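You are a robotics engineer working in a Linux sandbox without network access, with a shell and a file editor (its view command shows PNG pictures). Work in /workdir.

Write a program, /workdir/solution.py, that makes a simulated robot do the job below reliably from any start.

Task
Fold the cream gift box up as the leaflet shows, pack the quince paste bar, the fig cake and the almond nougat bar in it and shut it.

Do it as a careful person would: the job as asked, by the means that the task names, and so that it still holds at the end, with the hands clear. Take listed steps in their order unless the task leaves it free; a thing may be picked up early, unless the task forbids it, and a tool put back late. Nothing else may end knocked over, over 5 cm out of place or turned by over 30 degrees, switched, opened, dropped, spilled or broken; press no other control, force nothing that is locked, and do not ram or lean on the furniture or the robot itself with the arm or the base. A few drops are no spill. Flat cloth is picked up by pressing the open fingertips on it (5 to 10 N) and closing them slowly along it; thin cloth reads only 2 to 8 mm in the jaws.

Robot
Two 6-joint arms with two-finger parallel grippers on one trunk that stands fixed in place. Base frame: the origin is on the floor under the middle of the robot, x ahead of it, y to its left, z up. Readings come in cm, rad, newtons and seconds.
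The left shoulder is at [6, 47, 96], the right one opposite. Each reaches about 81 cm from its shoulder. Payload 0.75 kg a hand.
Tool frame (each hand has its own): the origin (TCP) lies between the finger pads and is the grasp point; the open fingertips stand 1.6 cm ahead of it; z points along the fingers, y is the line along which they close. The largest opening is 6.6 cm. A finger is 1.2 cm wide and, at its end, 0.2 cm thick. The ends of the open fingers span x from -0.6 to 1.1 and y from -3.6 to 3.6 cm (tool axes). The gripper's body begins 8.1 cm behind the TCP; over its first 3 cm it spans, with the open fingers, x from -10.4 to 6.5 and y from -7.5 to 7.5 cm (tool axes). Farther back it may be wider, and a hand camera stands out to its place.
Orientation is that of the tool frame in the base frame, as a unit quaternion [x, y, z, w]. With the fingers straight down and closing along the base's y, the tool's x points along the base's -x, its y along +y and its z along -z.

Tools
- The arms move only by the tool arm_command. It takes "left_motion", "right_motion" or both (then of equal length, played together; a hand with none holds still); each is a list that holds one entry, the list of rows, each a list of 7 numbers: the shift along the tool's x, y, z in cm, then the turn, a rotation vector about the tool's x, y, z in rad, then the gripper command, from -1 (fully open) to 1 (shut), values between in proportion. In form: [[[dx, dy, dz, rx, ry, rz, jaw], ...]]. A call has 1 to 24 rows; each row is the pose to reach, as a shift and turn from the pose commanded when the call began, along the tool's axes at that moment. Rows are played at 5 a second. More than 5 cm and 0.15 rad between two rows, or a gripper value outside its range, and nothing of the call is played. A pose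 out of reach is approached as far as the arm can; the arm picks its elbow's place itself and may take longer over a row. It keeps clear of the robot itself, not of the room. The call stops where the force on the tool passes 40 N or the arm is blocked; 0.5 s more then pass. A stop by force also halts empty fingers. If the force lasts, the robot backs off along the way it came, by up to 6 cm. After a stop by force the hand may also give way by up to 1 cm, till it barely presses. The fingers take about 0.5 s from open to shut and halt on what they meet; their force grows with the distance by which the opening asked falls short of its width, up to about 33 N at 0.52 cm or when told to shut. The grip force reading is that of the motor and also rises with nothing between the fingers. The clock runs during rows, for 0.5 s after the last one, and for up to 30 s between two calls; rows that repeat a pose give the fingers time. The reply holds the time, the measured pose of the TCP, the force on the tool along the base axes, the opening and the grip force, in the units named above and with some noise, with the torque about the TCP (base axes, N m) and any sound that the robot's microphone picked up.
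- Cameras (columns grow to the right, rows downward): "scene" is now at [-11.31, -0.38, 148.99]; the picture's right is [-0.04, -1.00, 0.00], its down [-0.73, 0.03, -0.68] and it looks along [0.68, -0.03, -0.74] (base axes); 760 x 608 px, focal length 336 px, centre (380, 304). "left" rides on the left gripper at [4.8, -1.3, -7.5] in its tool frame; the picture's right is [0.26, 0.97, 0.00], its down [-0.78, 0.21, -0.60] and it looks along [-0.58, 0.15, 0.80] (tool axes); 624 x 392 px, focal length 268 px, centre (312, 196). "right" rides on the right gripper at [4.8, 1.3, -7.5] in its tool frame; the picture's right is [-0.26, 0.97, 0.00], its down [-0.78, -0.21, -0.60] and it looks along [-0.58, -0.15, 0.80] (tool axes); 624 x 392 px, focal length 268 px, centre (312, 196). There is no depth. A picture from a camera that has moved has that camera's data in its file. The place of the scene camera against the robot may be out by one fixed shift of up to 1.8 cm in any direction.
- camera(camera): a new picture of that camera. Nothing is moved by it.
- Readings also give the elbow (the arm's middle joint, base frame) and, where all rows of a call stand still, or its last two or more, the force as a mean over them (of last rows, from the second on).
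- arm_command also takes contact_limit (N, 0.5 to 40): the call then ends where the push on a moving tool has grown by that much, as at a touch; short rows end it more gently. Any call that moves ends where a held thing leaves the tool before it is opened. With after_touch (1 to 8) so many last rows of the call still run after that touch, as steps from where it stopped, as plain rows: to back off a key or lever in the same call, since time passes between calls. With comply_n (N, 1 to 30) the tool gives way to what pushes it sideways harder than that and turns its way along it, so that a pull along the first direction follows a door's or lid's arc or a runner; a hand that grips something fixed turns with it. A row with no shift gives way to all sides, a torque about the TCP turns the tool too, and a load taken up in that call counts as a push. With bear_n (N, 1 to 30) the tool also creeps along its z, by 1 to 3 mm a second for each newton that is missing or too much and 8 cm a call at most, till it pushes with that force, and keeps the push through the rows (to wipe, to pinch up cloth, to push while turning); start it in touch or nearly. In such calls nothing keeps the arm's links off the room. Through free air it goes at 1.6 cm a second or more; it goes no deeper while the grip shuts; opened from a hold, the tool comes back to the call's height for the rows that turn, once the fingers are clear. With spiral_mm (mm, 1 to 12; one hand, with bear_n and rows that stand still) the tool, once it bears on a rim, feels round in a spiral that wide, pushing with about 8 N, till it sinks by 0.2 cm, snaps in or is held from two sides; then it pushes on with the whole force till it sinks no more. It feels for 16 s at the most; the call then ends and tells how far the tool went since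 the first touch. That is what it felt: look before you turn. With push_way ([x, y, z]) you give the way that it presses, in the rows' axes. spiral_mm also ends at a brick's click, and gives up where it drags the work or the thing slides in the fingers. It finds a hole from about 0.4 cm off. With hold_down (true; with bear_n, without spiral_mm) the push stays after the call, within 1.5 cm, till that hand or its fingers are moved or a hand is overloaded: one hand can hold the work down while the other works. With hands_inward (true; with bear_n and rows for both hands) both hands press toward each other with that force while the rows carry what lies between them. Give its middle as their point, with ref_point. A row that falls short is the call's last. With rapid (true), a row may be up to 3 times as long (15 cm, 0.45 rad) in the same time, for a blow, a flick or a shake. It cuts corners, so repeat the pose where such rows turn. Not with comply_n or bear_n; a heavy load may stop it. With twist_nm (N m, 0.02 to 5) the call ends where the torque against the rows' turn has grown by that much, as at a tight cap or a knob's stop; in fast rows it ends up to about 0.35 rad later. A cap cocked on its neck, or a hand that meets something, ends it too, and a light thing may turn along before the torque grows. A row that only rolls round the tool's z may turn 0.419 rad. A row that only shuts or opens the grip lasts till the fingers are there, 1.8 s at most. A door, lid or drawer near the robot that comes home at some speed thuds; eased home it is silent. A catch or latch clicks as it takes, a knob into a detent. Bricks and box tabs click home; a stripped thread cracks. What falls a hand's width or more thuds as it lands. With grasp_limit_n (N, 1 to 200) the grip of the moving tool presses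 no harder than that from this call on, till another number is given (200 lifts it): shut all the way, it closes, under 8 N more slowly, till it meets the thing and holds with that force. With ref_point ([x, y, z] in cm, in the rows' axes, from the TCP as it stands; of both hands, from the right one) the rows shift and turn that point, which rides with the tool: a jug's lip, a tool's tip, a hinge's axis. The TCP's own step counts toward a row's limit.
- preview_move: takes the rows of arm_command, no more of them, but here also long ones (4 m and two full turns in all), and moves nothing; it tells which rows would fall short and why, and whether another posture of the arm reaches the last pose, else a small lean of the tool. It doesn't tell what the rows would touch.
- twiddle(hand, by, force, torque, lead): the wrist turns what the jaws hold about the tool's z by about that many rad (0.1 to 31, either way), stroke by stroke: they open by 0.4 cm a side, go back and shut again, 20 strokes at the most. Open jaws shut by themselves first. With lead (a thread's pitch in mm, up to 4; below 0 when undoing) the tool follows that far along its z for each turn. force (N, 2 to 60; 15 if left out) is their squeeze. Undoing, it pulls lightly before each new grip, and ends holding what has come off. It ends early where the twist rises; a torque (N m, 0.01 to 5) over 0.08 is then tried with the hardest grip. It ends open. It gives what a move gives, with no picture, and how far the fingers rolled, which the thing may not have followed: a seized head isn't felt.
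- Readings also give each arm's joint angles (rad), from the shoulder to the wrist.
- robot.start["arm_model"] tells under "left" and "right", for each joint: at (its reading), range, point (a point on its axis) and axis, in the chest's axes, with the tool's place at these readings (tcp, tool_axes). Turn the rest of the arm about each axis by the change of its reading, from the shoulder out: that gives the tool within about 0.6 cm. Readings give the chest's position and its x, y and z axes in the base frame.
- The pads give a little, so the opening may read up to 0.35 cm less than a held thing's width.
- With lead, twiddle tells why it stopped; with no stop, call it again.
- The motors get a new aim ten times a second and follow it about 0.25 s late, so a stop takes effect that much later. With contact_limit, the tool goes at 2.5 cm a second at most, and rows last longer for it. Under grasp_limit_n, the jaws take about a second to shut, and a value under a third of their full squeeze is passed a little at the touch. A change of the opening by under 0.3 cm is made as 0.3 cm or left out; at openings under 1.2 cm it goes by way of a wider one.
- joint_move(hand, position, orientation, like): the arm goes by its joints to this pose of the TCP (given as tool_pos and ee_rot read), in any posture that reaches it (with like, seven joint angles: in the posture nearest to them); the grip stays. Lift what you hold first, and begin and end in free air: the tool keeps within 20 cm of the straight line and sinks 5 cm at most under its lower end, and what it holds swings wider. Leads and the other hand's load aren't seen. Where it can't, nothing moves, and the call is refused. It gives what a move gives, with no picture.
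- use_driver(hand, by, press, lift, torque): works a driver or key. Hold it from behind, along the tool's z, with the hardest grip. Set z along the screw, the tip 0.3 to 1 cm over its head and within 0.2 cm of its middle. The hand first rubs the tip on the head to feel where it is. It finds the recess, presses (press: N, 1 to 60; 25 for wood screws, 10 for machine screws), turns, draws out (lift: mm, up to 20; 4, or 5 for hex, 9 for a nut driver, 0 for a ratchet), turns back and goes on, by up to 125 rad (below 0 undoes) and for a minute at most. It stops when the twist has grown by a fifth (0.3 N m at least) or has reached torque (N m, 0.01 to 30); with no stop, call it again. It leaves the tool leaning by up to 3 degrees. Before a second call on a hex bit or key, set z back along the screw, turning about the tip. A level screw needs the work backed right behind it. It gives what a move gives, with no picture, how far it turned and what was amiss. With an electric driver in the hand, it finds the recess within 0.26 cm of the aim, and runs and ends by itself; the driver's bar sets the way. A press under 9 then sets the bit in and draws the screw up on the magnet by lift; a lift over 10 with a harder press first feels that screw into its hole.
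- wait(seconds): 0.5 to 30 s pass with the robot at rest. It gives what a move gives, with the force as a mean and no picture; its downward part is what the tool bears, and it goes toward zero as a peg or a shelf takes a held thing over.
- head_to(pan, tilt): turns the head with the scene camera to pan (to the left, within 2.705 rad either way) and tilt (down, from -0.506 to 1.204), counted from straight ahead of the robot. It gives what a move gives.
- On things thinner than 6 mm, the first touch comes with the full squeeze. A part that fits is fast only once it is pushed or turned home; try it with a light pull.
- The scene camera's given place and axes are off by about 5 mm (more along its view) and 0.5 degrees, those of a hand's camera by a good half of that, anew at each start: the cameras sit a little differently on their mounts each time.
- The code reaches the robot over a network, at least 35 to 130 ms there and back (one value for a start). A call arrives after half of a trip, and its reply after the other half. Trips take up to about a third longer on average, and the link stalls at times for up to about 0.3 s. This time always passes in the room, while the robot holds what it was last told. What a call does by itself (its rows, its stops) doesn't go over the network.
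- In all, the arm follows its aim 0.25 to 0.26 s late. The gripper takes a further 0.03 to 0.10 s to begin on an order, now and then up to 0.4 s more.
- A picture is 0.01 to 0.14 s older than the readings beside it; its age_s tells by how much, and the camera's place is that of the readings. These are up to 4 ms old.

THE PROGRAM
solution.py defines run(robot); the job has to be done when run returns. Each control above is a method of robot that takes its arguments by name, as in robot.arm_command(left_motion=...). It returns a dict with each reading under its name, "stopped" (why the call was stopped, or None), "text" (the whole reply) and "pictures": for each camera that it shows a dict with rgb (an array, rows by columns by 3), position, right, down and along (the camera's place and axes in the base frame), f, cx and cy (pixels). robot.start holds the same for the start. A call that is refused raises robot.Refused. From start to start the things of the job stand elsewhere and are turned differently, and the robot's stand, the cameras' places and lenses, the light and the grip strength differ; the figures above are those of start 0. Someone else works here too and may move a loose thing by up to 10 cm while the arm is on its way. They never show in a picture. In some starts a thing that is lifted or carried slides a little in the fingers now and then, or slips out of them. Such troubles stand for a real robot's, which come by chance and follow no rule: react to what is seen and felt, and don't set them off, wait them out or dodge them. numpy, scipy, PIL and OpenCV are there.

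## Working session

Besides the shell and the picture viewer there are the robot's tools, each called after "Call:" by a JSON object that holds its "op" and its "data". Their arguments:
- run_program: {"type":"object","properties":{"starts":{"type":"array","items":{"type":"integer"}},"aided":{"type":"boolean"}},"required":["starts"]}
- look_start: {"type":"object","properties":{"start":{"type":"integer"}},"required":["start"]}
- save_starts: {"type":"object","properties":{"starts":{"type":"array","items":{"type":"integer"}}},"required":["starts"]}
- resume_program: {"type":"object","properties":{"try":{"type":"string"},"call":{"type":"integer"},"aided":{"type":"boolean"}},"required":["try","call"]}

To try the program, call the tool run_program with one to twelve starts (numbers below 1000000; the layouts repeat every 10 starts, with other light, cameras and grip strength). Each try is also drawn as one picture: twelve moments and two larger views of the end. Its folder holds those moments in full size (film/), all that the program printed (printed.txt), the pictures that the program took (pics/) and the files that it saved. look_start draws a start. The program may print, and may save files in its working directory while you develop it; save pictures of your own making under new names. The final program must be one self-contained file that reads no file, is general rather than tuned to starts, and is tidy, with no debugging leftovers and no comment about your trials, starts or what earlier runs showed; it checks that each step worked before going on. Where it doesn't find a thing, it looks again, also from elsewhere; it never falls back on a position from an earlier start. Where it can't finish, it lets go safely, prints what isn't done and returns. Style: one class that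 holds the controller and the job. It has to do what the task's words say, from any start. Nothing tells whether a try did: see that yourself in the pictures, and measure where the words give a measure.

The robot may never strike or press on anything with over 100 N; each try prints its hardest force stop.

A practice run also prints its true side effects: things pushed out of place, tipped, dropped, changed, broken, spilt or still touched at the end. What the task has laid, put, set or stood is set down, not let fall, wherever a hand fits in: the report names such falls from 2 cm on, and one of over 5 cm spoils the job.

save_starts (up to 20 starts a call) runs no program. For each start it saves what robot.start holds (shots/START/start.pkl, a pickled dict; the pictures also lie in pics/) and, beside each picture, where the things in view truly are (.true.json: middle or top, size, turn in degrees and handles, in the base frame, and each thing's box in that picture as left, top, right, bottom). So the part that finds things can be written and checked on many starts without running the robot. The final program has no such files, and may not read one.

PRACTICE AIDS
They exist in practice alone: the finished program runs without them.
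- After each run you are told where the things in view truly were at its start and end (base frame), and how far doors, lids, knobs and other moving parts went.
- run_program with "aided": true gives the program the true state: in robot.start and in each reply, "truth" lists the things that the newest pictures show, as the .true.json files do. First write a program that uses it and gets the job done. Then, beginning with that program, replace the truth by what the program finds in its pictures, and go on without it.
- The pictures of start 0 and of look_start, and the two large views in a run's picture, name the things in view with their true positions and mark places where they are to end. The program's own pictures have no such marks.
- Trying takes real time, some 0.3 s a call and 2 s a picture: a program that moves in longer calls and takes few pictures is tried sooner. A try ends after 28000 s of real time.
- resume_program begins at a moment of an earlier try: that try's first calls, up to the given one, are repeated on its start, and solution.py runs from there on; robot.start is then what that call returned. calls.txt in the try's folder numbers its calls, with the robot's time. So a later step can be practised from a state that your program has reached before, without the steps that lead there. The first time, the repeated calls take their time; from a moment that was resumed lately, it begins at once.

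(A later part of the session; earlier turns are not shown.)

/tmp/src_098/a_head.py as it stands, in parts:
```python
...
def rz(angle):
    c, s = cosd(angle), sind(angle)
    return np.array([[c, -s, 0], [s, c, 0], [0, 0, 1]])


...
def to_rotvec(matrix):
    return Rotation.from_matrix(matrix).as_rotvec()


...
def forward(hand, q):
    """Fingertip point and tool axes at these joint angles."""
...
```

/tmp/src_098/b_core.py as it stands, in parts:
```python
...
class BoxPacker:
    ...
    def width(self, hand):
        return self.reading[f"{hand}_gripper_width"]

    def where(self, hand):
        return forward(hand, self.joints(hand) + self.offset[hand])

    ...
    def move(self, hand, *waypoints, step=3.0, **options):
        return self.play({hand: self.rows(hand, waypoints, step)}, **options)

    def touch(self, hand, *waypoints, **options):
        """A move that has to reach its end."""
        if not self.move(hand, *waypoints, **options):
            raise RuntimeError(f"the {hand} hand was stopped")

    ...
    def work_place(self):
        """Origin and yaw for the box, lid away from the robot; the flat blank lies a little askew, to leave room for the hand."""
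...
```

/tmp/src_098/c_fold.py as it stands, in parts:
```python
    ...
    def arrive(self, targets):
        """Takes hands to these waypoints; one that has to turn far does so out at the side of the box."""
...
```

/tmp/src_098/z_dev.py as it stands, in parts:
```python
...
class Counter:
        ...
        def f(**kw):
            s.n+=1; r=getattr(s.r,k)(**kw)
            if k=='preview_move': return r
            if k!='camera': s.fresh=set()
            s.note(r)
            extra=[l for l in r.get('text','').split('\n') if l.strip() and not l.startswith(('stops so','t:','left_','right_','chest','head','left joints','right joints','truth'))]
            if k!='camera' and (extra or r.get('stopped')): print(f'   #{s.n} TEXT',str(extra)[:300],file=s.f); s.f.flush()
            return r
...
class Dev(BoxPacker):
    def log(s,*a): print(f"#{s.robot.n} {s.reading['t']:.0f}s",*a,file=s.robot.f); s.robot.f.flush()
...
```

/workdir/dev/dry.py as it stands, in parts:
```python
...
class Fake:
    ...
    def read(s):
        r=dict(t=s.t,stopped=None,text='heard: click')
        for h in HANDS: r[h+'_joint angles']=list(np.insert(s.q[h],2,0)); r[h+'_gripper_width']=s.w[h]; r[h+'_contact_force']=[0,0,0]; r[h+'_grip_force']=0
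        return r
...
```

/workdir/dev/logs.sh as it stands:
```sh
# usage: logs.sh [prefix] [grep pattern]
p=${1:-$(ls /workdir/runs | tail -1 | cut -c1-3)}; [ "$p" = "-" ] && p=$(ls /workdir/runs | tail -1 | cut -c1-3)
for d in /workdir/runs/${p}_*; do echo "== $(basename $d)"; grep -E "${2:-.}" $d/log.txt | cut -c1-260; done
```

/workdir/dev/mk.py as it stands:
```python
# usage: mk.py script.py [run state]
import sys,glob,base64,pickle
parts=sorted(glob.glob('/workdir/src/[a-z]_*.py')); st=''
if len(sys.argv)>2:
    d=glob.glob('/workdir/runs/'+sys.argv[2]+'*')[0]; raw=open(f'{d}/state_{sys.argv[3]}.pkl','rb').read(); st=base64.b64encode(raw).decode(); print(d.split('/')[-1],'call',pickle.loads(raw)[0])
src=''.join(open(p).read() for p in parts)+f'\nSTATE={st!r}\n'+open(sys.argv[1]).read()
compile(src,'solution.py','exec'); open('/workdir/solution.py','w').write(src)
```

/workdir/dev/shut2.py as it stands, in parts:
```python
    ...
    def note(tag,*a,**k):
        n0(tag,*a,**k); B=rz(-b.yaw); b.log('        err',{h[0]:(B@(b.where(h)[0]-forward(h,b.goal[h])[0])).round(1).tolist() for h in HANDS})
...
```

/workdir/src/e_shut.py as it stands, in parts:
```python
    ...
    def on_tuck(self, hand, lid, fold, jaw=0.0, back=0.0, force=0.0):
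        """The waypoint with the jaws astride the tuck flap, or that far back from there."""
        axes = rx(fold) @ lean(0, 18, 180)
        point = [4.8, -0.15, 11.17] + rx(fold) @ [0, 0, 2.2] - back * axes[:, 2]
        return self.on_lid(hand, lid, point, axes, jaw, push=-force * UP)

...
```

```bash
cd /workdir && sed -n '/MARK raising_back/,$p' runs/101_start68/log.txt | cut -c1-220 | head -70; echo; grep -E "DRAG|CAL|PRINT|TRUE" runs/101_start65/log.txt | cut -c1-200
```

```text
#179 260s MARK raising_back_wall
#191 283s    pushed back:~145 lid:17 Lwing:2 front:70 box [35.2, -0.6, 74.1] -85.0 F [-1  2 18] [ 2 -7 22]
#196 312s    back done back:~92 lid:? Lwing:0 front:~55 box [35.2, -0.6, 74.2] -85.0 F [ 2  6 -5] [ 3 -3 22]
#203 320s    INSPECT at [35.8 -0.4] err [0.47 0.15] -0.3 front:56/? Rfe:12/5 back:90/?
#203 320s MARK folding_back_wall
#208 326s    pinched 0.19 front:76 box [34.4, -0.7, 74.4] -86.0 tilt 2 F [-2 -3 -1] [-5  4 -6]
#215 332s    INSPECT at [37.2  0.1] err [0.48 0.16] -0.3 front:72/? Rfe:12/5 back:90/?
#227 353s    pushed back:100 Lbe:45 box [36.7, 0.0, 74.5] -89.0 tilt 2 F [-17  -3   8] [ 8 -8 28]
#231 362s    pushed front:~67 Lfe:-1 box [34.6, 0.5, 74.1] -82.0 F [-7  0  5] [ 3 -4 24]
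#239 371s    INSPECT at [35.2  0.8] err [0.48 0.22] 0.5 front:67/? back:89/? Lbe:13/12 Lfe:-1/-1
#239 371s MARK folding_left_ears_failed
#244 380s    pinched 0.19 front:74 box [34.5, 0.4, 74.5] -81.0 tilt 3 F [-2 -1  0] [-5  4 -5]
#251 385s    INSPECT at [37.2  0.1] err [0.49 0.15] 0.7 front:72/? back:89/?
#263 407s    pushed back:89 Lbe:151 box [36.8, -0.1, 74.2] -90.0 F [-3 -6  5] [ 5 -4 21]
#267 415s    pushed front:67 Lfe:121 box [36.8, -0.1, 74.1] -90.0 F [-7  0  9] [ 3 -3 21]
#275 424s    INSPECT at [37.4  0.3] err [0.46 0.27] 0.5 front:69/? back:88/? Lbe:79/77 Lfe:66/63
#275 424s MARK folding_left_ears
#287 448s    pushed back:88 Rbe:155 box [36.9, 0.0, 74.2] -90.0 F [-6 -5 28] [ 4 -5  3]
#291 457s    pushed front:66 Rfe:149 box [37.0, -0.1, 74.1] -90.0 F [-5 -4 27] [0 1 3]
#299 465s    INSPECT at [37.5  0.2] err [0.46 0.26] 0.6 front:68/? Rfe:74/75 back:88/? Rbe:75/79
#299 465s MARK folding_right_ears
#304 474s    pinched 0.19 front:74 box [37.1, -0.1, 74.6] -89.0 tilt 4 F [-3 -2  0] [-6  5 -6]
#311 484s    under Louter:0 Ltop:1 Linner:1 front:69 box [36.8, -0.3, 76.2] -90.0 tilt 10 F [-1 -4  4] [-4  3 -4]
#313 486s    down Louter:6 Ltop:3 Linner:2 Lfe:63 Lbe:77 front:81 back:~83 box [36.7, -0.6, 74.1] -90.0 F [-2 -4  4] [ 4 -1 15]
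#315 490s    up Louter:87 Ltop:7 Linner:6 Lfe:89 Lbe:89 front:81 back:~80 box [36.7, -0.6, 74.1] -90.0 F [-5 -4  3] [ 5 -3 16]
#325 503s    INSPECT at [37.4 -0.2] err [0.49 0.12] 0.2 front:72/? back:85/? Louter:40/38
#325 503s MARK raising_left_side
#330 510s    pinched 0.19 front:74 box [36.7, -0.2, 74.5] -90.0 tilt 3 F [ 5  3 -5] [ 1 -1 -4]
#337 520s    under Router:1 Rtop:1 Rinner:0 front:67 box [36.6, 0.0, 76.1] -90.0 tilt 12 F [ 6  2 -4] [ 2 -4  4]
#339 522s    down Router:6 Rtop:3 Rinner:2 Rfe:75 Rbe:79 front:81 back:~81 box [36.6, 0.2, 74.2] -90.0 F [-3 -2 14] [ 1 -3  4]
#341 526s    up Router:87 Rtop:7 Rinner:6 Rfe:89 Rbe:89 front:81 back:~80 box [36.6, 0.2, 74.2] -90.0 F [-6 -2 12] [ 4 -4  2]
#351 540s    INSPECT at [37.1  0.2] err [0.41 0.34] -0.1 front:74/? back:84/? Louter:40/30 Router:40/40
#351 540s MARK raising_right_side
#356 547s    pinched 0.19 front:75 box [36.1, -0.1, 74.5] -90.0 tilt 3 F [ 1  0 -5] [-3  2 -5]
#359 550s    held front:90 back:84 box [36.4, -0.3, 74.1] -89.0 F [ 1  0 -3] [ 3 -3 11]
#361 550s    tracked at [36.8 -0.1] err [0.37 0.24] 0.4 Rfe:74/85 Louter:23/?
#366 560s    upright [-11.08  -1.05   6.  ] Louter:0 Ltop:7 Linner:123 front:92 back:~81 box [36.5, -0.7, 74.2] -89.0 F [-2 -1  6] [ 4  0 13]
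#373 565s    level [-10.01  -1.57   4.12] 0.76 Louter:0 Ltop:7 Linner:149 front:92 back:~79 box [36.2, -0.3, 74.1] -88.0 F [3 1 5] [-4  3 12]
#375 567s    top [-9.91 -2.06  2.37] Louter:0 Ltop:26 Linner:154 front:92 back:~81 box [36.0, -0.1, 74.1] -87.0 F [-8 -4 28] [-4  3  9]
#377 570s    turned [-11.23  -1.93   3.59] Louter:4 Ltop:14 Linner:124 front:91 back:~74 box [35.8, 0.0, 74.1] -86.0 F [-7 -3  3] [ 0 -1  9]
#379 573s    astride Louter:4 Ltop:16 Linner:153 front:91 back:~75 box [35.8, -0.1, 74.1] -86.0 F [-2 -1  4] [-1 -1  9]
#382 576s    squeezed 0.28 Louter:12 Ltop:9 Linner:90 front:91 back:~75 box [35.8, -0.1, 74.2] -86.0 F [11  6 -1] [ 0 -1 10]
#382 576s PRINT latching the left side: the left side has not rolled over its ears
#390 591s    INSPECT at [36.7 -0.1] err [0.36 0.3 ] 0.1 front:73/? back:78/? Lbe:89/77 Lfe:89/63 Louter:11/12 Linner:86/90
#390 591s MARK latching_left_side_failed
#395 598s    pinched 0.19 front:74 box [36.2, -0.7, 74.5] -86.0 tilt 3 F [0 0 1] [-6  4 -6]
#402 608s    under Louter:13 Ltop:9 Linner:90 front:68 box [37.1, -0.7, 76.0] -90.0 tilt 11 F [-1 -5  3] [-4  3 -4]
#404 610s    down Louter:13 Ltop:9 Linner:90 Lfe:63 Lbe:76 front:81 back:~78 box [36.7, -1.0, 74.1] -91.0 F [-2 -4  4] [ 3 -2 11]
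#406 614s    up Louter:13 Ltop:9 Linner:90 Lfe:63 Lbe:76 front:81 back:~78 box [36.7, -1.0, 74.1] -91.0 F [-4 -5  3] [ 5 -1 14]
#415 625s    pinched 0.19 front:74 box [36.7, -0.6, 74.5] -90.0 tilt 4 F [ 1  0 -5] [-6  4 -5]
#418 628s    held front:90 back:82 box [36.6, -0.8, 74.1] -89.0 F [ 0  1 -4] [ 3 -3 12]
#420 628s    tracked at [36.8 -0.3] err [0.24 0.49] -1.1 Rfe:74/85 Louter:22/?
#423 634s    upright [-9.73 -1.21  5.2 ] Louter:13 Ltop:15 Linner:135 front:90 back:82 box [36.6, -0.8, 74.1] -89.0 F [-4 -4  4] [ 2  0 12]
#425 635s    level [-10.03  -1.45   4.13] 1.15 Louter:7 Ltop:15 Linner:145 front:90 back:82 box [36.6, -0.8, 74.1] -89.0 F [-1 -1  4] [ 3 -1 13]
#427 638s    top [-10.25  -2.17   2.47] Louter:0 Ltop:26 Linner:154 front:91 back:~78 box [36.6, -0.8, 74.1] -89.0 F [-8 -7 28] [ 1  0 11]
#429 641s    turned [-11.28  -1.89   4.02] Louter:6 Ltop:14 Linner:118 front:90 back:~77 box [36.1, -0.3, 74.1] -88.0 F [-7 -3  1] [-1 -1 11]
#431 644s    astride Louter:6 Ltop:17 Linner:151 front:91 back:~77 box [36.1, -0.3, 74.1] -88.0 F [-3 -2  3] [-1 -1 10]
#434 646s    squeezed 0.28 Louter:12 Ltop:14 Linner:143 front:91 back:~76 box [36.0, -0.3, 74.2] -88.0 F [11  6 -1] [ 0 -1 13]
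#434 646s PRINT latching the left side: the left side has not rolled over its ears
#442 662s    INSPECT at [36.7 -0.3] err [0.45 0.31] 0.2 front:73/? back:79/? Lbe:89/77 Lfe:89/63 Louter:10/12 Linner:90/91
#442 662s MARK latching_left_side_failed+
#447 668s    pinched 0.19 front:73 box [36.2, -0.7, 74.6] -87.0 tilt 5 F [-2 -3  0] [-5  4 -6]
#454 679s    under Louter:12 Ltop:11 Linner:91 front:67 box [36.7, -0.5, 76.2] -90.0 tilt 12 F [-2 -4  5] [-6  2 -2]
#456 681s    down Louter:12 Ltop:11 Linner:91 Lfe:63 Lbe:77 front:81 back:~78 box [36.5, -0.6, 74.1] -90.0 F [-1 -4  4] [1 0 9]
#458 685s    up Louter:12 Ltop:11 Linner:91 Lfe:63 Lbe:77 front:81 back:~79 box [36.5, -0.6, 74.1] -90.0 F [-5 -5  4] [ 3 -1 10]
#467 696s    pinched 0.19 front:74 box [36.8, -0.3, 74.5] -90.0 tilt 4 F [ 1  0 -5] [-6  4 -6]
#470 699s    held front:90 back:83 box [36.7, -0.5, 74.1] -89.0 F [ 1  0 -3] [ 2 -2 11]
#472 699s    tracked at [36.9 -0. ] err [0.22 0.46] -0.9 Rfe:74/85 Louter:21/?
#475 705s    upright [-9.77 -0.96  5.15] Louter:16 Ltop:16 Linner:135 front:90 back:~79 box [36.7, -0.5, 74.1] -89.0 F [-5 -4  4] [ 1 -1 11]
#477 706s    level [-9.96 -1.22  4.17] 1.09 Louter:9 Ltop:16 Linner:144 front:90 back:~79 box [36.7, -0.5, 74.1] -89.0 F [-1 -1  4] [ 1 -1 11]

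#14 15s CAL n {'left': 3, 'right': 3, 'scene': 1} chi 0.71 max 2.6 box [48.65  6.3  74.09] 56.9 cpu 0.6
#14 15s TRUE cal [48.5, 5.8, 74.1] 57.0 0 {}
#62 86s DRAG from [48.65  6.3 ] 57 turn -24 to [40.  0.] {'left': [6.0, 24.5], 'right': [-12.7, -8.3]} far 66.5
#69 103s DRAG from [46.95 -2.96] 42 turn -60 to [39.5  0. ] {'left': [6.0, 24.5], 'right': [-7.0, -8.4]} far 66.0
#76 120s DRAG from [41.99 -7.98] -4 turn -60 to [40.  0.] {'left': [-6.0, 24.5], 'right': [12.7, -8.3]} far 66.5
#84 138s DRAG from [ 43.88 -10.47] -36 turn -40 to [42.32  3.45] {'left': [-6.0, 24.5], 'right': [12.7, -8.3]} far 66.5
#92 157s DRAG from [42.26 -6.21] -54 turn -22 to [42.32  3.45] {'left': [-19.0, 0.0], 'right': [19.0, 0.0]} far 68.0
#114 189s CAL n {'left': 7, 'right': 7, 'scene': 2} chi 1.03 max 4.0 box [37.01  0.38 74.14] -72.9 cpu 0.6
#114 189s TRUE cal [37.1, 0.3, 74.2] -73.0 0 {}
#611 946s PRINT The box is folded, packed and shut.
```

```bash
cd /workdir && ls -d runs/0[7-9]* runs/10* | sed 's/runs\///' | tr '\n' ' '; echo; for d in runs/08[0-9]_* runs/09[01]_*; do [ -f $d/log.txt ] && grep -q "MARK surveyed" $d/log.txt && { echo -n "$(basename $d): "; grep -E "  (held lid|165 lid)" $d/log.txt | sed 's/^#[0-9]* [0-9]*s *//' | tr '\n' '|' | cut -c1-330; echo; }; done
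```

```text
070_start9 071_start9 072_start9 073_start9 074_start0 074_start1 074_start2 074_start3 074_start6 074_start7 075_start10 075_start11 075_start12 075_start13 075_start14 075_start15 076_start10 076_start13 076_start16 076_start17 076_start18 076_start19 077_start19 078_start19 079_start18 080_start18 081_start10 081_start11 081_start12 081_start13 081_start14 081_start15 081_start17 081_start19 082_start19 083_start20 083_start21 083_start22 083_start23 083_start24 083_start25 083_start26 083_start27 083_start28 083_start29 084_start30 084_start31 084_start32 084_start33 084_start34 084_start35 084_start36 084_start37 084_start38 084_start39 085_start40 085_start41 085_start42 085_start43 085_start44 085_start45 085_start46 085_start47 085_start48 085_start49 086_start49 087_start49 088_start49 089_start37 090_start37 091_start37 092_start50 092_start51 092_start52 092_start53 092_start54 092_start55 092_start56 092_start57 092_start58 092_start59 093_start37 094_start37 095_start37 096_start37 097_start37 098_start37 099_start37 100_start60 100_start61 100_start62 100_start63 100_start64 100_start65 100_start66 100_start67 100_start68 100_start69 101_start61 101_start64 101_start65 101_start68 101_start69 
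081_start10: 
081_start11: 
081_start12: 
081_start13: 
081_start14: held lid:2 tuck:-1 Lwing:6 box [36.5, 0.1, 74.2] -89.0 F [0 0 0] [ 2 -4 12]|165 lid:3 Lwing:172 box [36.5, 0.2, 74.2] -90.0 F [-5 -9  4] [ 1  2 11]|165 lid:3 Rwing:165 box [37.2, 0.0, 74.1] -90.0 F [-2  0 15] [ 5 -7  2]|

081_start15: 
081_start17: 
081_start19: held lid:1 tuck:-1 Lwing:6 box [37.2, 0.0, 74.2] -91.0 F [1 0 0] [ 1 -6 11]|165 lid:1 Lwing:172 box [37.1, 0.0, 74.2] -90.0 F [-5 -9  3] [ 3  0 12]|165 lid:2 Rwing:163 box [37.7, 0.1, 74.1] -91.0 F [ 0  4 11] [ 6 -7  2]|

083_start20: 
083_start21: held lid:1 tuck:-1 Lwing:13 box [36.7, -0.2, 74.2] -91.0 F [1 1 0] [ 2 -5 14]|165 lid:1 Lwing:172 box [36.6, -0.3, 74.2] -91.0 F [-5 -7  4] [ 1  1 12]|165 lid:2 Rwing:166 box [37.2, -0.2, 74.1] -92.0 F [-2  0 14] [ 5 -6  3]|

083_start22: held lid:1 tuck:-1 Lwing:13 box [36.6, 0.3, 74.2] -91.0 F [1 1 0] [ 2 -5 13]|165 lid:2 Lwing:172 box [36.5, 0.3, 74.2] -91.0 F [-5 -8  3] [ 2  2 13]|165 lid:3 Rwing:162 box [37.1, 0.2, 74.1] -92.0 F [-1  3 14] [ 5 -8  2]|

083_start23: 
083_start24: held lid:1 tuck:0 Lwing:13 box [36.2, 0.3, 74.2] -91.0 F [1 1 0] [ 4 -4 12]|165 lid:1 Lwing:171 box [36.1, 0.2, 74.2] -90.0 F [-5 -8  1] [ 2 -1 12]|165 lid:2 Rwing:166 box [36.5, 0.2, 74.1] -91.0 F [-2  2 11] [ 5 -7  1]|

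083_start25: 
083_start26: held lid:2 tuck:-2 Lwing:16 box [36.5, 0.2, 74.1] -92.0 F [0 2 0] [ 1 -5 11]|165 lid:1 Lwing:172 box [36.3, 0.1, 74.2] -90.0 F [-5 -7  3] [ 2  0 11]|165 lid:2 Rwing:170 box [36.7, 0.1, 74.1] -92.0 F [ 0  0 12] [ 4 -7  3]|

083_start27: held lid:2 tuck:-1 Lwing:12 box [37.7, 0.0, 74.2] -90.0 F [ 0  1 -1] [ 2 -5 13]|165 lid:2 Lwing:172 box [37.6, 0.0, 74.2] -89.0 F [-5 -8  2] [ 3  0 11]|165 lid:2 Rwing:162 box [38.0, -0.1, 74.2] -90.0 F [ 0  5 12] [ 5 -7  2]|

083_start28: 
083_start29: held lid:-1 tuck:1 Lwing:14 box [37.3, -0.4, 74.2] -91.0 F [1 2 0] [ 3 -6 13]|165 lid:0 Lwing:171 box [37.2, -0.4, 74.2] -90.0 F [-5 -6  2] [ 0 -1 11]|165 lid:2 Rwing:161 box [37.9, -0.5, 74.1] -91.0 F [-3 -1 14] [ 5 -8  3]|

084_start30: held lid:0 tuck:-1 Lwing:-1 box [38.3, -0.5, 74.1] -93.0 F [1 0 0] [ 2 -5 12]|165 lid:0 Lwing:172 box [38.1, -0.5, 74.2] -92.0 F [-4 -9  3] [ 1  1 10]|165 lid:2 Rwing:169 box [38.6, -0.4, 74.1] -94.0 F [ 0  2 11] [ 5 -8  3]|

084_start31: held lid:1 tuck:-1 Lwing:-2 box [36.4, 0.0, 74.2] -92.0 F [0 0 0] [ 2 -3 11]|165 lid:0 Lwing:172 box [36.1, -0.1, 74.2] -90.0 F [-3 -7  2] [ 3 -3 13]|165 lid:1 Rwing:164 box [36.6, -0.1, 74.1] -91.0 F [-2  0 12] [ 5 -7  3]|

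084_start32: held lid:2 tuck:-2 Lwing:-3 box [36.6, 0.3, 74.2] -91.0 F [0 1 0] [ 2 -5 13]|165 lid:2 Lwing:172 box [36.5, 0.3, 74.2] -89.0 F [-5 -9  3] [ 3 -3 12]|165 lid:2 Rwing:161 box [37.0, 0.3, 74.1] -91.0 F [-2  2 13] [ 6 -8  3]|

084_start33: held lid:0 tuck:0 Lwing:-3 box [36.5, 0.1, 74.2] -91.0 F [0 0 0] [ 2 -4 11]|165 lid:1 Lwing:172 box [36.3, 0.1, 74.2] -90.0 F [-6 -8  4] [ 1  0 11]|165 lid:2 Rwing:168 box [36.8, 0.1, 74.1] -92.0 F [ 0  0 14] [ 4 -6  3]|

084_start34: held lid:1 tuck:-1 Lwing:-2 box [36.2, 0.3, 74.2] -91.0 F [ 0  0 -1] [ 3 -5 11]|165 lid:1 Lwing:172 box [35.9, 0.1, 74.2] -89.0 F [-4 -8  3] [ 0  0 11]|165 lid:2 Rwing:167 box [36.5, 0.1, 74.1] -91.0 F [-2  2 14] [ 3 -3  2]|

084_start35: held lid:1 tuck:-1 Lwing:-2 box [37.0, 0.0, 74.2] -91.0 F [0 0 0] [ 2 -5 11]|165 lid:1 Lwing:172 box [36.8, -0.1, 74.2] -89.0 F [-4 -8  3] [ 2  0 11]|165 lid:2 Rwing:164 box [37.4, -0.1, 74.1] -90.0 F [-2  0 12] [ 5 -7  2]|

084_start36: held lid:1 tuck:-2 Lwing:-3 box [36.4, 0.0, 74.2] -92.0 F [3 3 0] [ 1 -4 11]|165 lid:2 Lwing:172 box [36.3, -0.1, 74.2] -91.0 F [-4 -4  1] [ 1  0 11]|165 lid:2 Rwing:170 box [36.5, 0.0, 74.1] -92.0 F [0 5 9] [ 4 -7  2]|

084_start37: held lid:1 tuck:-1 Lwing:-2 box [37.1, -0.3, 74.2] -91.0 F [1 0 0] [ 3 -5 12]|165 lid:1 Lwing:172 box [37.0, -0.3, 74.2] -90.0 F [-4 -8  4] [ 3 -3 11]|165 lid:2 Rwing:158 box [37.6, -0.2, 74.1] -91.0 F [-1  2 11] [ 6 -6  2]|

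084_start38: held lid:1 tuck:0 Lwing:-2 box [36.5, 0.0, 74.2] -91.0 F [ 1  2 -1] [ 2 -4 12]|165 lid:1 Lwing:171 box [36.3, 0.0, 74.2] -90.0 F [-5 -8  3] [ 3 -2 12]|165 lid:2 Rwing:166 box [36.9, 0.0, 74.1] -90.0 F [ 0  2 13] [ 5 -7  3]|

084_start39: held lid:1 tuck:-1 Lwing:-2 box [37.5, 0.2, 74.2] -92.0 F [ 0  2 -1] [ 2 -5 11]|165 lid:1 Lwing:172 box [37.4, 0.2, 74.1] -90.0 F [-4 -7  3] [ 0 -1 12]|165 lid:2 Rwing:164 box [37.9, 0.1, 74.1] -91.0 F [ 1  4 12] [ 6 -7  3]|
```

```bash
cd /workdir && for d in runs/07[5-9]_* runs/08[0-9]_* runs/09[01]_* runs/101*; do [ -f $d/log.txt ] && grep -q "MARK surveyed" $d/log.txt && { echo -n "$(basename $d | sed 's/start//'): "; grep -E "pushed (back|front):[^ ]* [LR][bf]e:[^ ]* box|INSPECT.*[LR]be:.*|INSPECT.*Rfe.*Rbe" $d/log.txt | grep -v outer | sed -E 's/^#[0-9]* [0-9]*s *//; s/ box.*//; s/pushed //; s/INSPECT at.*\] -?[0-9.]+ /I /; s/back:[0-9]+\/[?0-9]+ //; s/front:/f/; s/back:/b/' | tr '\n' '|' | cut -c1-250; echo; }; done
```

```text
075_10: 
075_11: f81 Rfe:12|b65 Lbe:153|f66 Lfe:156|I f69/? Rfe:12/5 Lbe:81/77 Lfe:86/79|b65 Rbe:153|f66 Rfe:149|I f69/? Rfe:77/76 Lfe:86/79 Rbe:79/78|I f93/? Rfe:89/35 Rbe:89/77 Rtop:15/0 Rinner:-14/0|

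075_12: f81 Rfe:12|b67 Lbe:152|I f73/? Rfe:12/5 Lbe:80/? Lfe:-2/-1|b66 Lbe:154|f67 Lfe:155|I f70/? Rfe:12/5 Lbe:84/81 Lfe:88/79|b65 Rbe:153|f66 Rfe:155|I f68/? Rfe:81/79 Lfe:88/79 Rbe:79/77|

075_13: f78 Rfe:12|b67 Lbe:152|f67 Lfe:155|I f69/? Rfe:12/5 Lbe:81/77 Lfe:83/78|b65 Rbe:152|f66 Rfe:155|I f68/? Rfe:89/79 Rbe:79/77|

075_14: f82 Rfe:12|b66 Lbe:154|f67 Lfe:158|I f69/? Rfe:12/4 Lbe:79/78 Lfe:87/80|b66 Rbe:155|f66 Rfe:155|I f69/? Rfe:75/79 Rbe:81/78|

075_15: f81 Rfe:12|b66 Lbe:154|f67 Lfe:157|I f70/? Lbe:82/78 Lfe:85/80|b66 Rbe:153|f66 Rfe:155|I f68/? Rfe:85/78 Rbe:80/78|I f91/? Rfe:89/76 Rbe:89/68 Rtop:15/0 Rinner:-17/0|I f90/? Rfe:89/81 Rbe:89/77 Rtop:15/6 Rinner:-7/6|

076_10: f81 Rfe:12|b67 Lbe:152|f69 Lfe:154|I f80/? Rfe:12/4 Lbe:80/77 Lfe:67/78|b65 Rbe:152|f68 Rfe:151|I f78/? Rfe:64/77 Lfe:67/78 Rbe:81/?|

076_13: f82 Rfe:13|b66 Lbe:152|f67 Lfe:145|I f69/? Rfe:12/5 Lbe:80/77 Lfe:80/74|b66 Rbe:155|f66 Rfe:152|I f67/? Rfe:88/77 Rbe:79/79|

076_16: f80 Rfe:12|b66 Lbe:152|f69 Lfe:152|I f72/? Rfe:12/1 Lbe:80/77 Lfe:81/77|b65 Rbe:158|f68 Rfe:157|I f70/? Rfe:77/80 Rbe:82/80|

076_17: f81 Rfe:11|b66 Lbe:154|f67 Lfe:153|I f69/? Rfe:12/4 Lbe:80/78 Lfe:77/78|b66 Rbe:151|f66 Rfe:156|I f69/? Rfe:87/80 Rbe:77/77|

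076_18: f81 Rfe:12|b66 Lbe:153|f68 Lfe:147|I f70/? Rfe:12/5 Lbe:83/78 Lfe:75/75|b66 Rbe:154|f67 Rfe:154|I f68/? Rfe:82/79 Rbe:80/79|

076_19: f82 Rfe:12|b65 Lbe:156|f67 Lfe:154|I f70/? Rfe:12/4 Lbe:83/79 Lfe:81/78|b64 Rbe:155|f67 Rfe:152|I f69/? Rfe:75/77 Rbe:80/78|I f72/? Rfe:75/59 Lbe:89/79 Lfe:89/78 Rbe:80/55 Ltop:15/28 Linner:84/70|

081_10: f82 Rfe:11|b81 Lbe:-36|f79 Lfe:152|I f83/? Rfe:12/-1 Lbe:-2/-36 Lfe:69/77|b81 Lbe:-36|f79 Lfe:157|I f83/? Rfe:12/-1 Lbe:7/-36 Lfe:76/82|b81 Lbe:-36|f79 Lfe:156|I f83/? Rfe:12/-1 Lbe:4/-36 Lfe:87/85|b81 Lbe:-36|f79 Lfe:155|I f83/? Rfe:12/-1 Lbe:4/-36 

081_11: f81 Rfe:12|I f78/75 Lwing:18/9 Lfe:-1/-1 Lbe:-1/-28|I f77/? Rfe:12/0 Lwing:18/9 Lfe:0/-1 Lbe:4/-28|I f77/? Rfe:12/0 Lwing:18/9 Lfe:-0/-1 Lbe:-1/?|I f77/? Rfe:12/0 Lwing:18/9 Lfe:0/-1 Lbe:7/?|

081_12: f80 Rfe:12|b110 Lbe:-140|f~79 Lfe:-1|I f79/? Rfe:12/0 Lbe:88/-76 Lfe:-1/-1|b81 Lbe:-64|f78 Lfe:158|I f79/? Rfe:12/0 Lbe:7/? Lfe:80/80|b82 Lbe:-63|f78 Lfe:155|I f80/? Rfe:12/0 Lwing:18/10 Lbe:8/? Lfe:81/83|b83 Lbe:-63|f78 Lfe:159|I f80/? Rfe:12/0 Lwin

081_13: f82 Rfe:12|b80 Lbe:154|f123 Lfe:8|I f84/? Rfe:12/-2 Lbe:82/? Lfe:-1/5|b78 Lbe:156|f109 Lfe:20|I f85/? Rfe:12/-2 Lbe:84/? Lfe:-1/9|b79 Lbe:155|f108 Lfe:22|I f85/? Rfe:12/-2 Lbe:86/? Lfe:-0/10|b77 Lbe:158|f92 Lfe:14|I f85/? Rfe:12/-2 Lbe:90/? Lfe:11/12

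081_14: f80 Rfe:26|b92 Lbe:43|f~69 Lfe:-1|I f70/? Rfe:12/2 Lbe:19/16 Lfe:-3/-1|b79 Lbe:155|f78 Lfe:157|I f80/? Rfe:12/2 Lbe:82/80 Lfe:76/80|b83 Rbe:156|f79 Rfe:154|I f80/? Rfe:73/78 Rbe:78/?|

081_15: f81 Rfe:12|b80 Lbe:160|f76 Lfe:156|I f77/? Rfe:12/0 Lwing:18/11 Lbe:84/82 Lfe:71/80|b82 Rbe:158|f78 Rfe:153|I f77/? Rfe:73/77 Lwing:18/11 Lfe:71/80 Rbe:83/81|

081_17: f81 Rfe:12|I f75/? Lwing:18/9 Lfe:2/-1 Lbe:-4/-32|I f74/? Rfe:12/1 Lwing:18/9 Lfe:-0/-1 Lbe:8/?|I f78/? Rfe:12/1 Lwing:18/9 Lfe:0/-1 Lbe:6/-32|I f73/? Rfe:12/1 Lwing:18/9 Lfe:0/-1 Lbe:8/?|

081_19: f82 Rfe:12|b79 Lbe:157|f78 Lfe:157|I f79/? Rfe:12/0 Lbe:84/80 Lfe:70/80|b82 Rbe:159|f78 Rfe:153|I f78/? Rfe:69/78 Lfe:70/80 Rbe:81/?|

083_20: f82 Rfe:12|b86 Lbe:160|I f74/? Rfe:12/-2 Lbe:82/? Lfe:5/8|b86 Lbe:156|f54 Lfe:107|I f56/? Rfe:12/-2 Lbe:86/83 Lfe:52/55|b84 Lbe:156|f57 Lfe:151|I f60/? Rfe:12/-2 Lbe:88/86 Lfe:78/77|b87 Rbe:157|f66 Rfe:155|I f72/? Rfe:80/79 Rbe:82/?|

083_21: f81 Rfe:11|b85 Lbe:156|f68 Lfe:152|I f70/? Rfe:12/4 Lbe:83/80 Lfe:84/78|b85 Rbe:156|f67 Rfe:156|I f69/? Rfe:84/80 Rbe:80/?|

083_22: f83 Rfe:12|b85 Lbe:156|f67 Lfe:157|I f68/? Rfe:12/5 Lbe:81/80 Lfe:90/81|b85 Rbe:155|f66 Rfe:156|I f67/? Rfe:76/80 Rbe:82/? Lfe:90/81|

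083_23: f82 Rfe:13|b100 Lbe:45|f~60 Lfe:-1|I f59/? Lbe:15/11 Lfe:-3/-1|b88 Lbe:154|f68 Lfe:132|I f70/? Lbe:82/78 Lfe:73/69|b87 Rbe:157|f67 Rfe:155|I f68/? Rfe:77/79 Rbe:79/?|

083_24: f81 Rfe:12|b84 Lbe:157|f67 Lfe:153|I f70/? Rfe:12/5 Lbe:82/80 Lfe:80/78|b85 Rbe:154|f67 Rfe:152|I f69/? Rfe:74/77 Rbe:80/?|

083_25: f81 Rfe:13|b87 Lbe:157|f64 Lfe:152|I f64/? Lbe:84/80 Lfe:85/78|b88 Rbe:158|f67 Rfe:132|I f69/? Rfe:69/70 Rbe:79/81|

083_26: f81 Rfe:12|b84 Lbe:156|I f74/? Rfe:12/-1 Lbe:82/? Lfe:0/8|b85 Lbe:158|f54 Lfe:107|I f57/? Rfe:12/-1 Lbe:83/80 Lfe:54/55|b81 Lbe:156|f57 Lfe:158|I f59/? Rfe:12/-1 Lbe:88/86 Lfe:88/81|b84 Rbe:158|f66 Rfe:155|I f63/? Rfe:78/79 Rbe:82/81 Lfe:88/81|

083_27: f82 Rfe:12|b84 Lbe:158|f68 Lfe:151|I f69/? Rfe:12/4 Lbe:82/81 Lfe:81/77|b85 Rbe:152|f66 Rfe:153|I f68/? Rfe:85/78 Rbe:80/78|

083_28: f82 Rfe:12|b86 Lbe:156|f68 Lfe:126|I f68/? Lbe:80/79 Lfe:69/66|b85 Rbe:159|f66 Rfe:150|I f66/? Rfe:80/76 Rbe:79/?|

083_29: f81 Rfe:11|b84 Lbe:156|f68 Lfe:150|I f69/? Rfe:12/5 Lbe:82/80 Lfe:81/76|b84 Rbe:155|f66 Rfe:154|I f67/? Rfe:82/78 Rbe:82/?|

084_30: f82 Rfe:11|b86 Lbe:157|f66 Lfe:154|I f68/? Rfe:12/4 Lbe:82/80 Lfe:79/79|b87 Rbe:154|f66 Rfe:152|I f69/? Rfe:71/78 Rbe:76/79|

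084_31: f81 Rfe:13|b85 Lbe:157|f68 Lfe:151|I f70/? Rfe:12/5 Lbe:82/80 Lfe:81/77|b86 Rbe:154|f66 Rfe:157|I f68/? Rfe:79/81 Rbe:79/?|

084_32: f81 Rfe:12|b89 Lbe:156|f65 Lfe:153|I f67/? Rfe:12/5 Lbe:82/79 Lfe:78/78|b88 Rbe:152|f65 Rfe:154|I f66/? Rfe:77/78 Rbe:76/?|

084_33: f81 Rfe:12|b86 Lbe:156|f67 Lfe:150|I f68/? Lbe:81/80 Lfe:82/77|b85 Rbe:156|f66 Rfe:149|I f67/? Rfe:86/76 Rbe:77/80|

084_34: f80 Rfe:13|b86 Lbe:155|f66 Lfe:152|I f68/? Rfe:12/5 Lbe:82/80 Lfe:86/78|b85 Rbe:154|f66 Rfe:153|I f68/? Rfe:84/78 Rbe:77/79 Lfe:86/78|

084_35: f80 Rfe:12|b87 Lbe:155|f66 Lfe:150|I f68/? Lbe:82/78 Lfe:80/76|b86 Rbe:158|f65 Rfe:152|I f67/? Rfe:72/77 Rbe:80/?|

084_36: f81 Rfe:12|b87 Lbe:156|f66 Lfe:152|I f68/? Rfe:12/5 Lbe:83/80 Lfe:83/78|b86 Rbe:156|f66 Rfe:150|I f69/? Rfe:78/76 Rbe:77/?|

084_37: f80 Rfe:12|b87 Lbe:156|f66 Lfe:154|I f68/? Rfe:12/4 Lbe:81/79 Lfe:82/78|b87 Rbe:151|f65 Rfe:154|I f68/? Rfe:81/78 Rbe:79/?|

084_38: f83 Rfe:12|b88 Lbe:157|f67 Lfe:148|I f68/? Lbe:87/82 Lfe:79/76|b88 Rbe:158|f66 Rfe:146|I f67/? Rfe:72/74 Rbe:81/?|

084_39: f81 Rfe:12|b88 Lbe:156|f67 Lfe:153|I f67/? Rfe:12/4 Lbe:83/80 Lfe:86/78|b87 Rbe:157|f66 Rfe:153|I f65/? Rfe:76/78 Rbe:80/? Lfe:86/78|

101_61: f82 Rfe:10|b87 Lbe:154|f65 Lfe:155|I f67/? Rfe:12/4 Lbe:81/78 Lfe:85/78|b86 Rbe:154|f65 Rfe:157|I f67/? Rfe:74/80 Rbe:78/?|

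101_64: f80 Rfe:12|b88 Lbe:157|f67 Lfe:151|I f69/? Lbe:83/80 Lfe:76/77|b88 Rbe:154|f65 Rfe:157|I f66/? Rfe:78/80 Rbe:75/78|

101_65: f82 Rfe:12|b88 Lbe:154|f67 Lfe:144|I f68/? Rfe:12/5 Lbe:81/78 Lfe:78/73|b88 Rbe:154|f66 Rfe:156|I f67/? Rfe:80/79 Rbe:77/?|

101_68: f80 Rfe:11|b100 Lbe:45|f~67 Lfe:-1|I f67/? Lbe:13/12 Lfe:-1/-1|b89 Lbe:151|f67 Lfe:121|I f69/? Lbe:79/77 Lfe:66/63|b88 Rbe:155|f66 Rfe:149|I f68/? Rfe:74/75 Rbe:75/79|

101_69: f83 Rfe:23|b87 Lbe:154|f67 Lfe:147|I f68/? Lbe:82/78 Lfe:75/75|b87 Rbe:156|f65 Rfe:155|I f67/? Rfe:82/78 Rbe:81/?|
```

```bash
cd /workdir && python3 - <<'E'
import glob,re,numpy as np
for d in sorted(glob.glob('runs/08[0-9]_*')+glob.glob('runs/09[01]_*')+glob.glob('runs/101*')):
    try: L=open(d+'/log.txt').read()
    except: continue
    if 'MARK surveyed' not in L: continue
    D=re.findall(r'DRAG from \[\s*(\S+)\s+(\S+)\s*\] (\S+) turn (\S+) to \[\s*(\S+)\s+(\S+)\s*\]',L)
    C=re.findall(r'CAL n.*box \[\s*(\S+)\s+(\S+)\s+\S+\s*\] (\S+)',L)
    P=[tuple(map(float,x[:3])) for x in D]+[tuple(map(float,C[-1]))]
    s=''
    for x,p in zip(D,P[1:]):
        yaw=p[2]; mid=np.array(p[:2])+6*np.array([-np.sin(np.radians(yaw)),np.cos(np.radians(yaw))])
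        s+=' %s>%.0f(%.1f,%.1f)'%(x[3],(yaw-float(x[2])+180)%360-180,mid[0]-float(x[4]),mid[1]-float(x[5]))
    print(d[5:].replace('start',''),s)
E
```

```text
081_10  60>50(2.6,0.9) 60>44(4.3,2.7) 60>52(1.4,1.8) 17>12(1.4,0.3) 5>3(0.7,0.9)
081_11  -60>-50(1.9,-1.6) -60>-49(3.0,-1.3) -49>-41(1.4,-1.1) -8>-7(0.5,-0.1)
081_12  -24>-20(0.8,-1.2) -12>-12(0.7,-0.7)
081_13  41>33(0.6,1.4) 8>7(-0.1,-0.9)
081_14  -60>-52(1.4,-0.2) -60>-41(5.1,-3.4) -36>-20(4.0,-3.5) -20>0(1.2,-7.8) -20>-16(1.1,-0.9) -4>-4(0.3,-0.0)
081_15  -24>-15(2.9,1.3) -60>-47(2.4,-1.9) -60>-35(6.4,-5.2) -36>-13(5.6,-5.2) -23>-11(2.3,-4.1) -12>-11(0.2,-1.3)
081_17  -15>-11(0.8,-0.2)
081_19  60>53(-0.3,1.2) 33>31(0.6,-0.0)
083_20  60>47(3.8,1.1) 60>42(4.5,2.2) 60>51(1.7,1.6) 23>17(1.6,0.3) 6>3(1.1,0.9)
083_21  -60>-49(1.9,-2.1) -60>-43(4.6,-2.1) -56>-26(7.5,-6.5) -30>-25(1.5,-1.1) -5>-4(0.4,-0.1)
083_22  -24>-19(0.9,-1.3) -13>-12(0.6,-0.3)
083_23  41>31(0.3,2.5) 10>8(0.5,-0.4)
083_24  -60>-53(1.0,-0.1) -60>-37(5.8,-3.6) -36>-13(6.1,-4.7) -24>-6(4.9,-3.7) -24>-7(3.7,-4.1) -12>-5(1.6,-1.5) -12>-11(0.3,-1.6)
083_25  -24>-15(2.8,1.4) -60>-45(2.9,-2.0) -60>-35(6.3,-5.0) -36>-11(6.4,-5.6) -27>-11(2.9,-5.3) -16>-13(0.5,-1.1)
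083_26  11>7(-0.5,1.1) 4>3(0.3,-0.4)
083_27  -15>-13(0.6,-0.1)
083_28  50>44(1.1,-0.1) 6>5(0.6,0.1)
083_29  60>50(-0.7,1.3) 37>32(-0.0,-0.1) 5>4(0.1,-0.3)
084_30  60>51(1.5,0.8) 60>36(6.1,4.0) 60>46(2.3,2.5) 30>20(2.2,0.3) 10>5(1.6,0.6) 5>3(0.4,0.4)
084_31  -60>-52(1.8,-1.4) -60>-47(3.3,-1.9) -49>-34(3.8,-3.8) -15>-13(0.8,-0.3)
084_32  -24>-20(1.0,-0.5) -12>-12(0.4,-0.5)
084_33  41>32(0.9,1.9) 9>8(0.4,-0.9)
084_34  -60>-54(1.0,-0.3) -60>-34(7.7,-4.3) -45>-23(4.7,-5.4) -22>-20(0.7,-1.5)
084_35  -24>-15(2.9,1.3) -60>-45(2.9,-2.2) -60>-34(6.8,-5.2) -36>-11(6.4,-5.2) -28>-12(2.7,-5.1) -16>-14(0.4,-1.3)
084_36  11>0(-2.7,6.7) 11>8(0.1,0.2)
084_37  -15>-13(0.6,-0.1)
084_38  50>43(1.4,-0.3) 7>5(0.7,-0.1)
084_39  60>53(-0.6,0.9) 33>30(0.1,-0.1)
101_61  -60>-52(1.6,-1.1) -60>-47(2.9,-1.8) -50>-40(2.1,-2.0) -10>-9(0.5,-0.3)
101_64  -60>-53(1.1,-0.4) -60>-39(5.9,-3.7) -36>-16(5.5,-4.4) -25>-13(2.3,-4.2) -12>-11(0.5,-1.3)
101_65  -24>-15(2.9,1.5) -60>-46(2.9,-2.0) -60>-32(7.4,-5.6) -40>-18(4.8,-6.1) -22>-19(0.4,-1.3)
101_68  50>43(1.1,-0.3) 7>5(0.6,0.0)
101_69  60>17(-5.0,4.5) 60>53(-0.8,0.5) 16>12(-1.2,-0.6) 4>2(-0.4,-0.6)
```

```bash
cd /workdir && cat > dev/w1.py <<'E'
def script(b):
    b.ready=True
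    def rep(tag,h):
        B=rz(-b.yaw); t,R=b.where(h); g,G=forward(h,b.goal[h])
        b.note(tag,'lid','tuck','right wing'); b.log('        goal',B@(g-b.origin),'err',B@(t-g),'rot',np.round(B@np.degrees(to_rotvec(R@G.T)),1),'way',b.way[h].round(1),'w',b.width(h))
    b.log('origin',b.origin,b.yaw,b.folds['lid'],b.work_place())
    hand='left'; lid,fold=b.folds['lid'],0.0
    b.arrive({hand:b.on_tuck(hand,lid,fold,4.0,8.0)})
    b.touch(hand,b.on_tuck(hand,lid,fold,4.0),step=1.5,settle=True); rep('astride',hand)
    b.move(hand,b.on_tuck(hand,lid,fold),hold=3); rep('pinched',hand)
    b.move(hand,*[b.on_tuck(hand,part*lid,fold,force=3) for part in np.linspace(1,0,7)],step=1.0); rep('up',hand)
    b.origin,b.yaw=b.work_place()
    b.move(hand,b.on_tuck(hand,0,fold),step=0.7); rep('centred',hand)
    for f in (5,10,15,20):
        b.move(hand,b.on_tuck(hand,0,fold,force=f),step=0.7); rep('f%d'%f,hand)
E
python3 dev/mk.py dev/w1.py 101_start64 packing
```

```text
101_start64 call 504
```

Call:
{"op": "resume_program", "data": {"try": "101_start64", "call": 504, "aided": true}}

```text
start 64: the program ran to its end; ended at 806 s after 19 calls; force stops 0; side effects: gift flap is still touched; picture: runs/102_start64/film.png
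truly, at the start (base frame, cm): cream gift box middle [41.7, 4.0, 74.1], turned 58.0 degrees; quince paste bar middle [36.4, 33.7, 75.0], turned -92.0 degrees; cream gift box inside top [41.4, 4.2, 74.3], turned 58.0 degrees; fig cake middle [47.3, 35.9, 75.0], turned 32.0 degrees; almond nougat bar middle [36.7, -27.5, 75.0], turned 77.0 degrees; cream gift box left wall top middle [33.2, -9.5, 74.1], turned to 0.0 degrees (shut 90.0, open 0.0); cream gift box left outer wall middle [34.8, -7.0, 74.1], turned to -0.0 degrees (shut 90.0, open 0.0); cream gift box left inner wall middle [31.6, -12.0, 74.1], turned to 0.0 degrees (shut 90.0, open 0.0); cream gift box left front ear middle [42.0, -11.0, 74.1], turned to -0.0 degrees (shut 90.0, open 0.0); cream gift box left back ear middle [28.1, -2.1, 74.1], turned to 0.0 degrees (shut 90.0, open 0.0); cream gift box front wall middle [48.8, -0.5, 74.1], turned to 0.0 degrees (shut 90.0, open 0.0); cream gift box left lid wing middle [21.6, 3.6, 74.1], turned to 0.0 degrees (shut 90.0, open 0.0); cream gift box back wall middle [34.6, 8.5, 74.1], turned to -0.0 degrees (shut 90.0, open 0.0); cream gift box right lid wing middle [33.5, 22.4, 74.1], turned to 0.0 degrees (shut 90.0, open 0.0); cream gift box lid middle [27.7, 12.9, 74.1], turned to -0.0 degrees (shut 90.0, open 0.0); cream gift box right back ear middle [41.4, 19.0, 74.1], turned to 0.0 degrees (shut 90.0, open 0.0)
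truly, at the end (base frame, cm): cream gift box middle [36.7, 0.2, 74.1], turned -90.0 degrees; quince paste bar middle [37.0, 5.7, 75.3], turned 179.0 degrees; cream gift box inside top [37.1, 0.2, 74.3], turned -90.0 degrees; fig cake middle [37.0, 0.4, 75.3], turned -1.0 degrees; almond nougat bar middle [37.1, -5.0, 75.3], turned -180.0 degrees; cream gift box tuck flap middle [41.9, 0.2, 92.9], turned to -1.8 degrees (shut 90.0, open 0.0); cream gift box left lid wing middle [42.3, 11.3, 85.2], turned to -3.7 degrees (shut 90.0, open 0.0); cream gift box lid middle [42.2, 0.2, 85.0], turned to 3.2 degrees (shut 90.0, open 0.0); cream gift box left wall top middle [36.6, 10.2, 79.4], turned to 93.3 degrees (shut 90.0, open 0.0); cream gift box back wall middle [42.4, 0.2, 76.8], turned to 89.6 degrees (shut 90.0, open 0.0); cream gift box left inner wall middle [36.6, 9.8, 76.8], turned to 85.9 degrees (shut 90.0, open 0.0); cream gift box left outer wall middle [36.6, 10.5, 76.8], turned to 89.5 degrees (shut 90.0, open 0.0); cream gift box left front ear middle [33.4, 10.2, 76.6], turned to 89.5 degrees (shut 90.0, open 0.0); cream gift box right lid wing middle [42.3, -10.9, 85.2], turned to -1.4 degrees (shut 90.0, open 0.0); cream gift box front wall middle [30.9, 0.1, 76.8], turned to 90.5 degrees (shut 90.0, open 0.0); cream gift box right wall top middle [36.7, -9.9, 79.4], turned to 93.6 degrees (shut 90.0, open 0.0)
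truly, parts that move: cream gift box left wall top turns from 90 (shut) to 0 (open) degrees: 0 at the start, 0 to 98.3 on the way, 93.3 at the end; cream gift box left outer wall turns from 90 (shut) to 0 (open) degrees: -0 at the start, -1.2 to 90.6 on the way, 89.5 at the end; cream gift box left inner wall turns from 90 (shut) to 0 (open) degrees: 0 at the start, 0 to 110.2 on the way, 85.9 at the end; cream gift box left front ear turns from 90 (shut) to 0 (open) degrees: -0 at the start, -2.6 to 150.7 on the way, 89.5 at the end; cream gift box left back ear turns from 90 (shut) to 0 (open) degrees: 0 at the start, -35.1 to 156.6 on the way, 89.5 at the end; cream gift box front wall turns from 90 (shut) to 0 (open) degrees: 0 at the start, -0.1 to 137.3 on the way, 90.5 at the end; cream gift box left lid wing turns from 90 (shut) to 0 (open) degrees: 0 at the start, -3.7 to 33.8 on the way, -3.7 at the end; cream gift box back wall turns from 90 (shut) to 0 (open) degrees: -0 at the start, -0 to 93.7 on the way, 89.6 at the end
```

```bash
cd /workdir && sh dev/logs.sh -
```

```text
== 102_start64
#504 788s origin [36.78 -0.11 74.13] -92.28759739565203 6.936846762110344 (array([37.5 ,  0.  , 74.13]), -90.0)
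#509 798s    astride lid:4 tuck:0 Rwing:-1 box [36.3, 0.1, 74.1] -91.0 F [-4 -5  2] [ 0 -1 -1]
#509 798s         goal [-4.8   4.04 18.68] err [ 0.04 -0.09 -0.02] rot [-0.1  0.3 -0.2] way [ 1.   1.  -1.   1.  -1.  -0.8] w 4.09
#511 799s    pinched lid:7 tuck:0 Rwing:-1 box [36.3, 0.1, 74.1] -91.0 F [-3 -5  2] [ 0 -1 -1]
#511 799s         goal [-4.8   4.04 18.68] err [ 0.06  0.2  -0.1 ] rot [ 0.1  0.3 -0. ] way [ 1.   1.  -1.   1.  -1.  -0.8] w 0.2
#513 801s    up lid:2 tuck:-2 Rwing:-1 box [36.3, 0.1, 74.1] -91.0 F [-2 -7  3] [ 0 -2 -1]
#513 801s         goal [-4.8   5.65 18.8 ] err [ 0.12 -0.19 -0.14] rot [ 0.1  0.2 -0.1] way [-1.  1. -1. -1.  1.  1.] w 0.2
#515 802s    centred lid:2 tuck:-1 Rwing:-1 box [36.6, 0.1, 74.2] -90.0 F [ 5  7 -4] [ 0 -1 -1]
#515 802s         goal [-4.8   5.65 18.8 ] err [ 0.26 -0.4  -0.1 ] rot [ 0.   0.1 -0.4] way [-1. -1.  1.  1. -1. -1.] w 0.2
#517 803s    f5 lid:2 tuck:-1 Rwing:-1 box [36.7, 0.2, 74.1] -90.0 F [ 5  5 -2] [0 0 0]
#517 803s         goal [-4.8   5.65 18.8 ] err [ 0.22 -0.42 -0.11] rot [-0.1  0.2 -0.3] way [-1. -1.  1.  1. -1. -1.] w 0.2
#519 804s    f10 lid:2 tuck:-1 Rwing:-1 box [36.7, 0.2, 74.1] -90.0 F [3 1 5] [ 0 -2 -1]
#519 804s         goal [-4.8   5.65 18.8 ] err [ 0.18 -0.48 -0.1 ] rot [ 0.3  0.5 -0.6] way [-1. -1.  1.  1. -1. -1.] w 0.2
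#521 805s    f15 lid:3 tuck:-2 Rwing:-1 box [36.7, 0.2, 74.1] -90.0 F [ 4  2 11] [ 0 -1  0]
#521 805s         goal [-4.8   5.65 18.8 ] err [ 0.18 -0.6  -0.1 ] rot [ 0.6  0.8 -1. ] way [-1. -1.  1.  1. -1. -1.] w 0.22
#523 806s    f20 lid:3 tuck:-2 Rwing:-1 box [36.7, 0.2, 74.1] -90.0 F [ 3  0 16] [ 0 -1 -1]
#523 806s         goal [-4.8   5.65 18.8 ] err [ 0.14 -0.64 -0.1 ] rot [ 0.7  1.1 -1.1] way [-1. -1.  1.  1. -1. -1.] w 0.22
```

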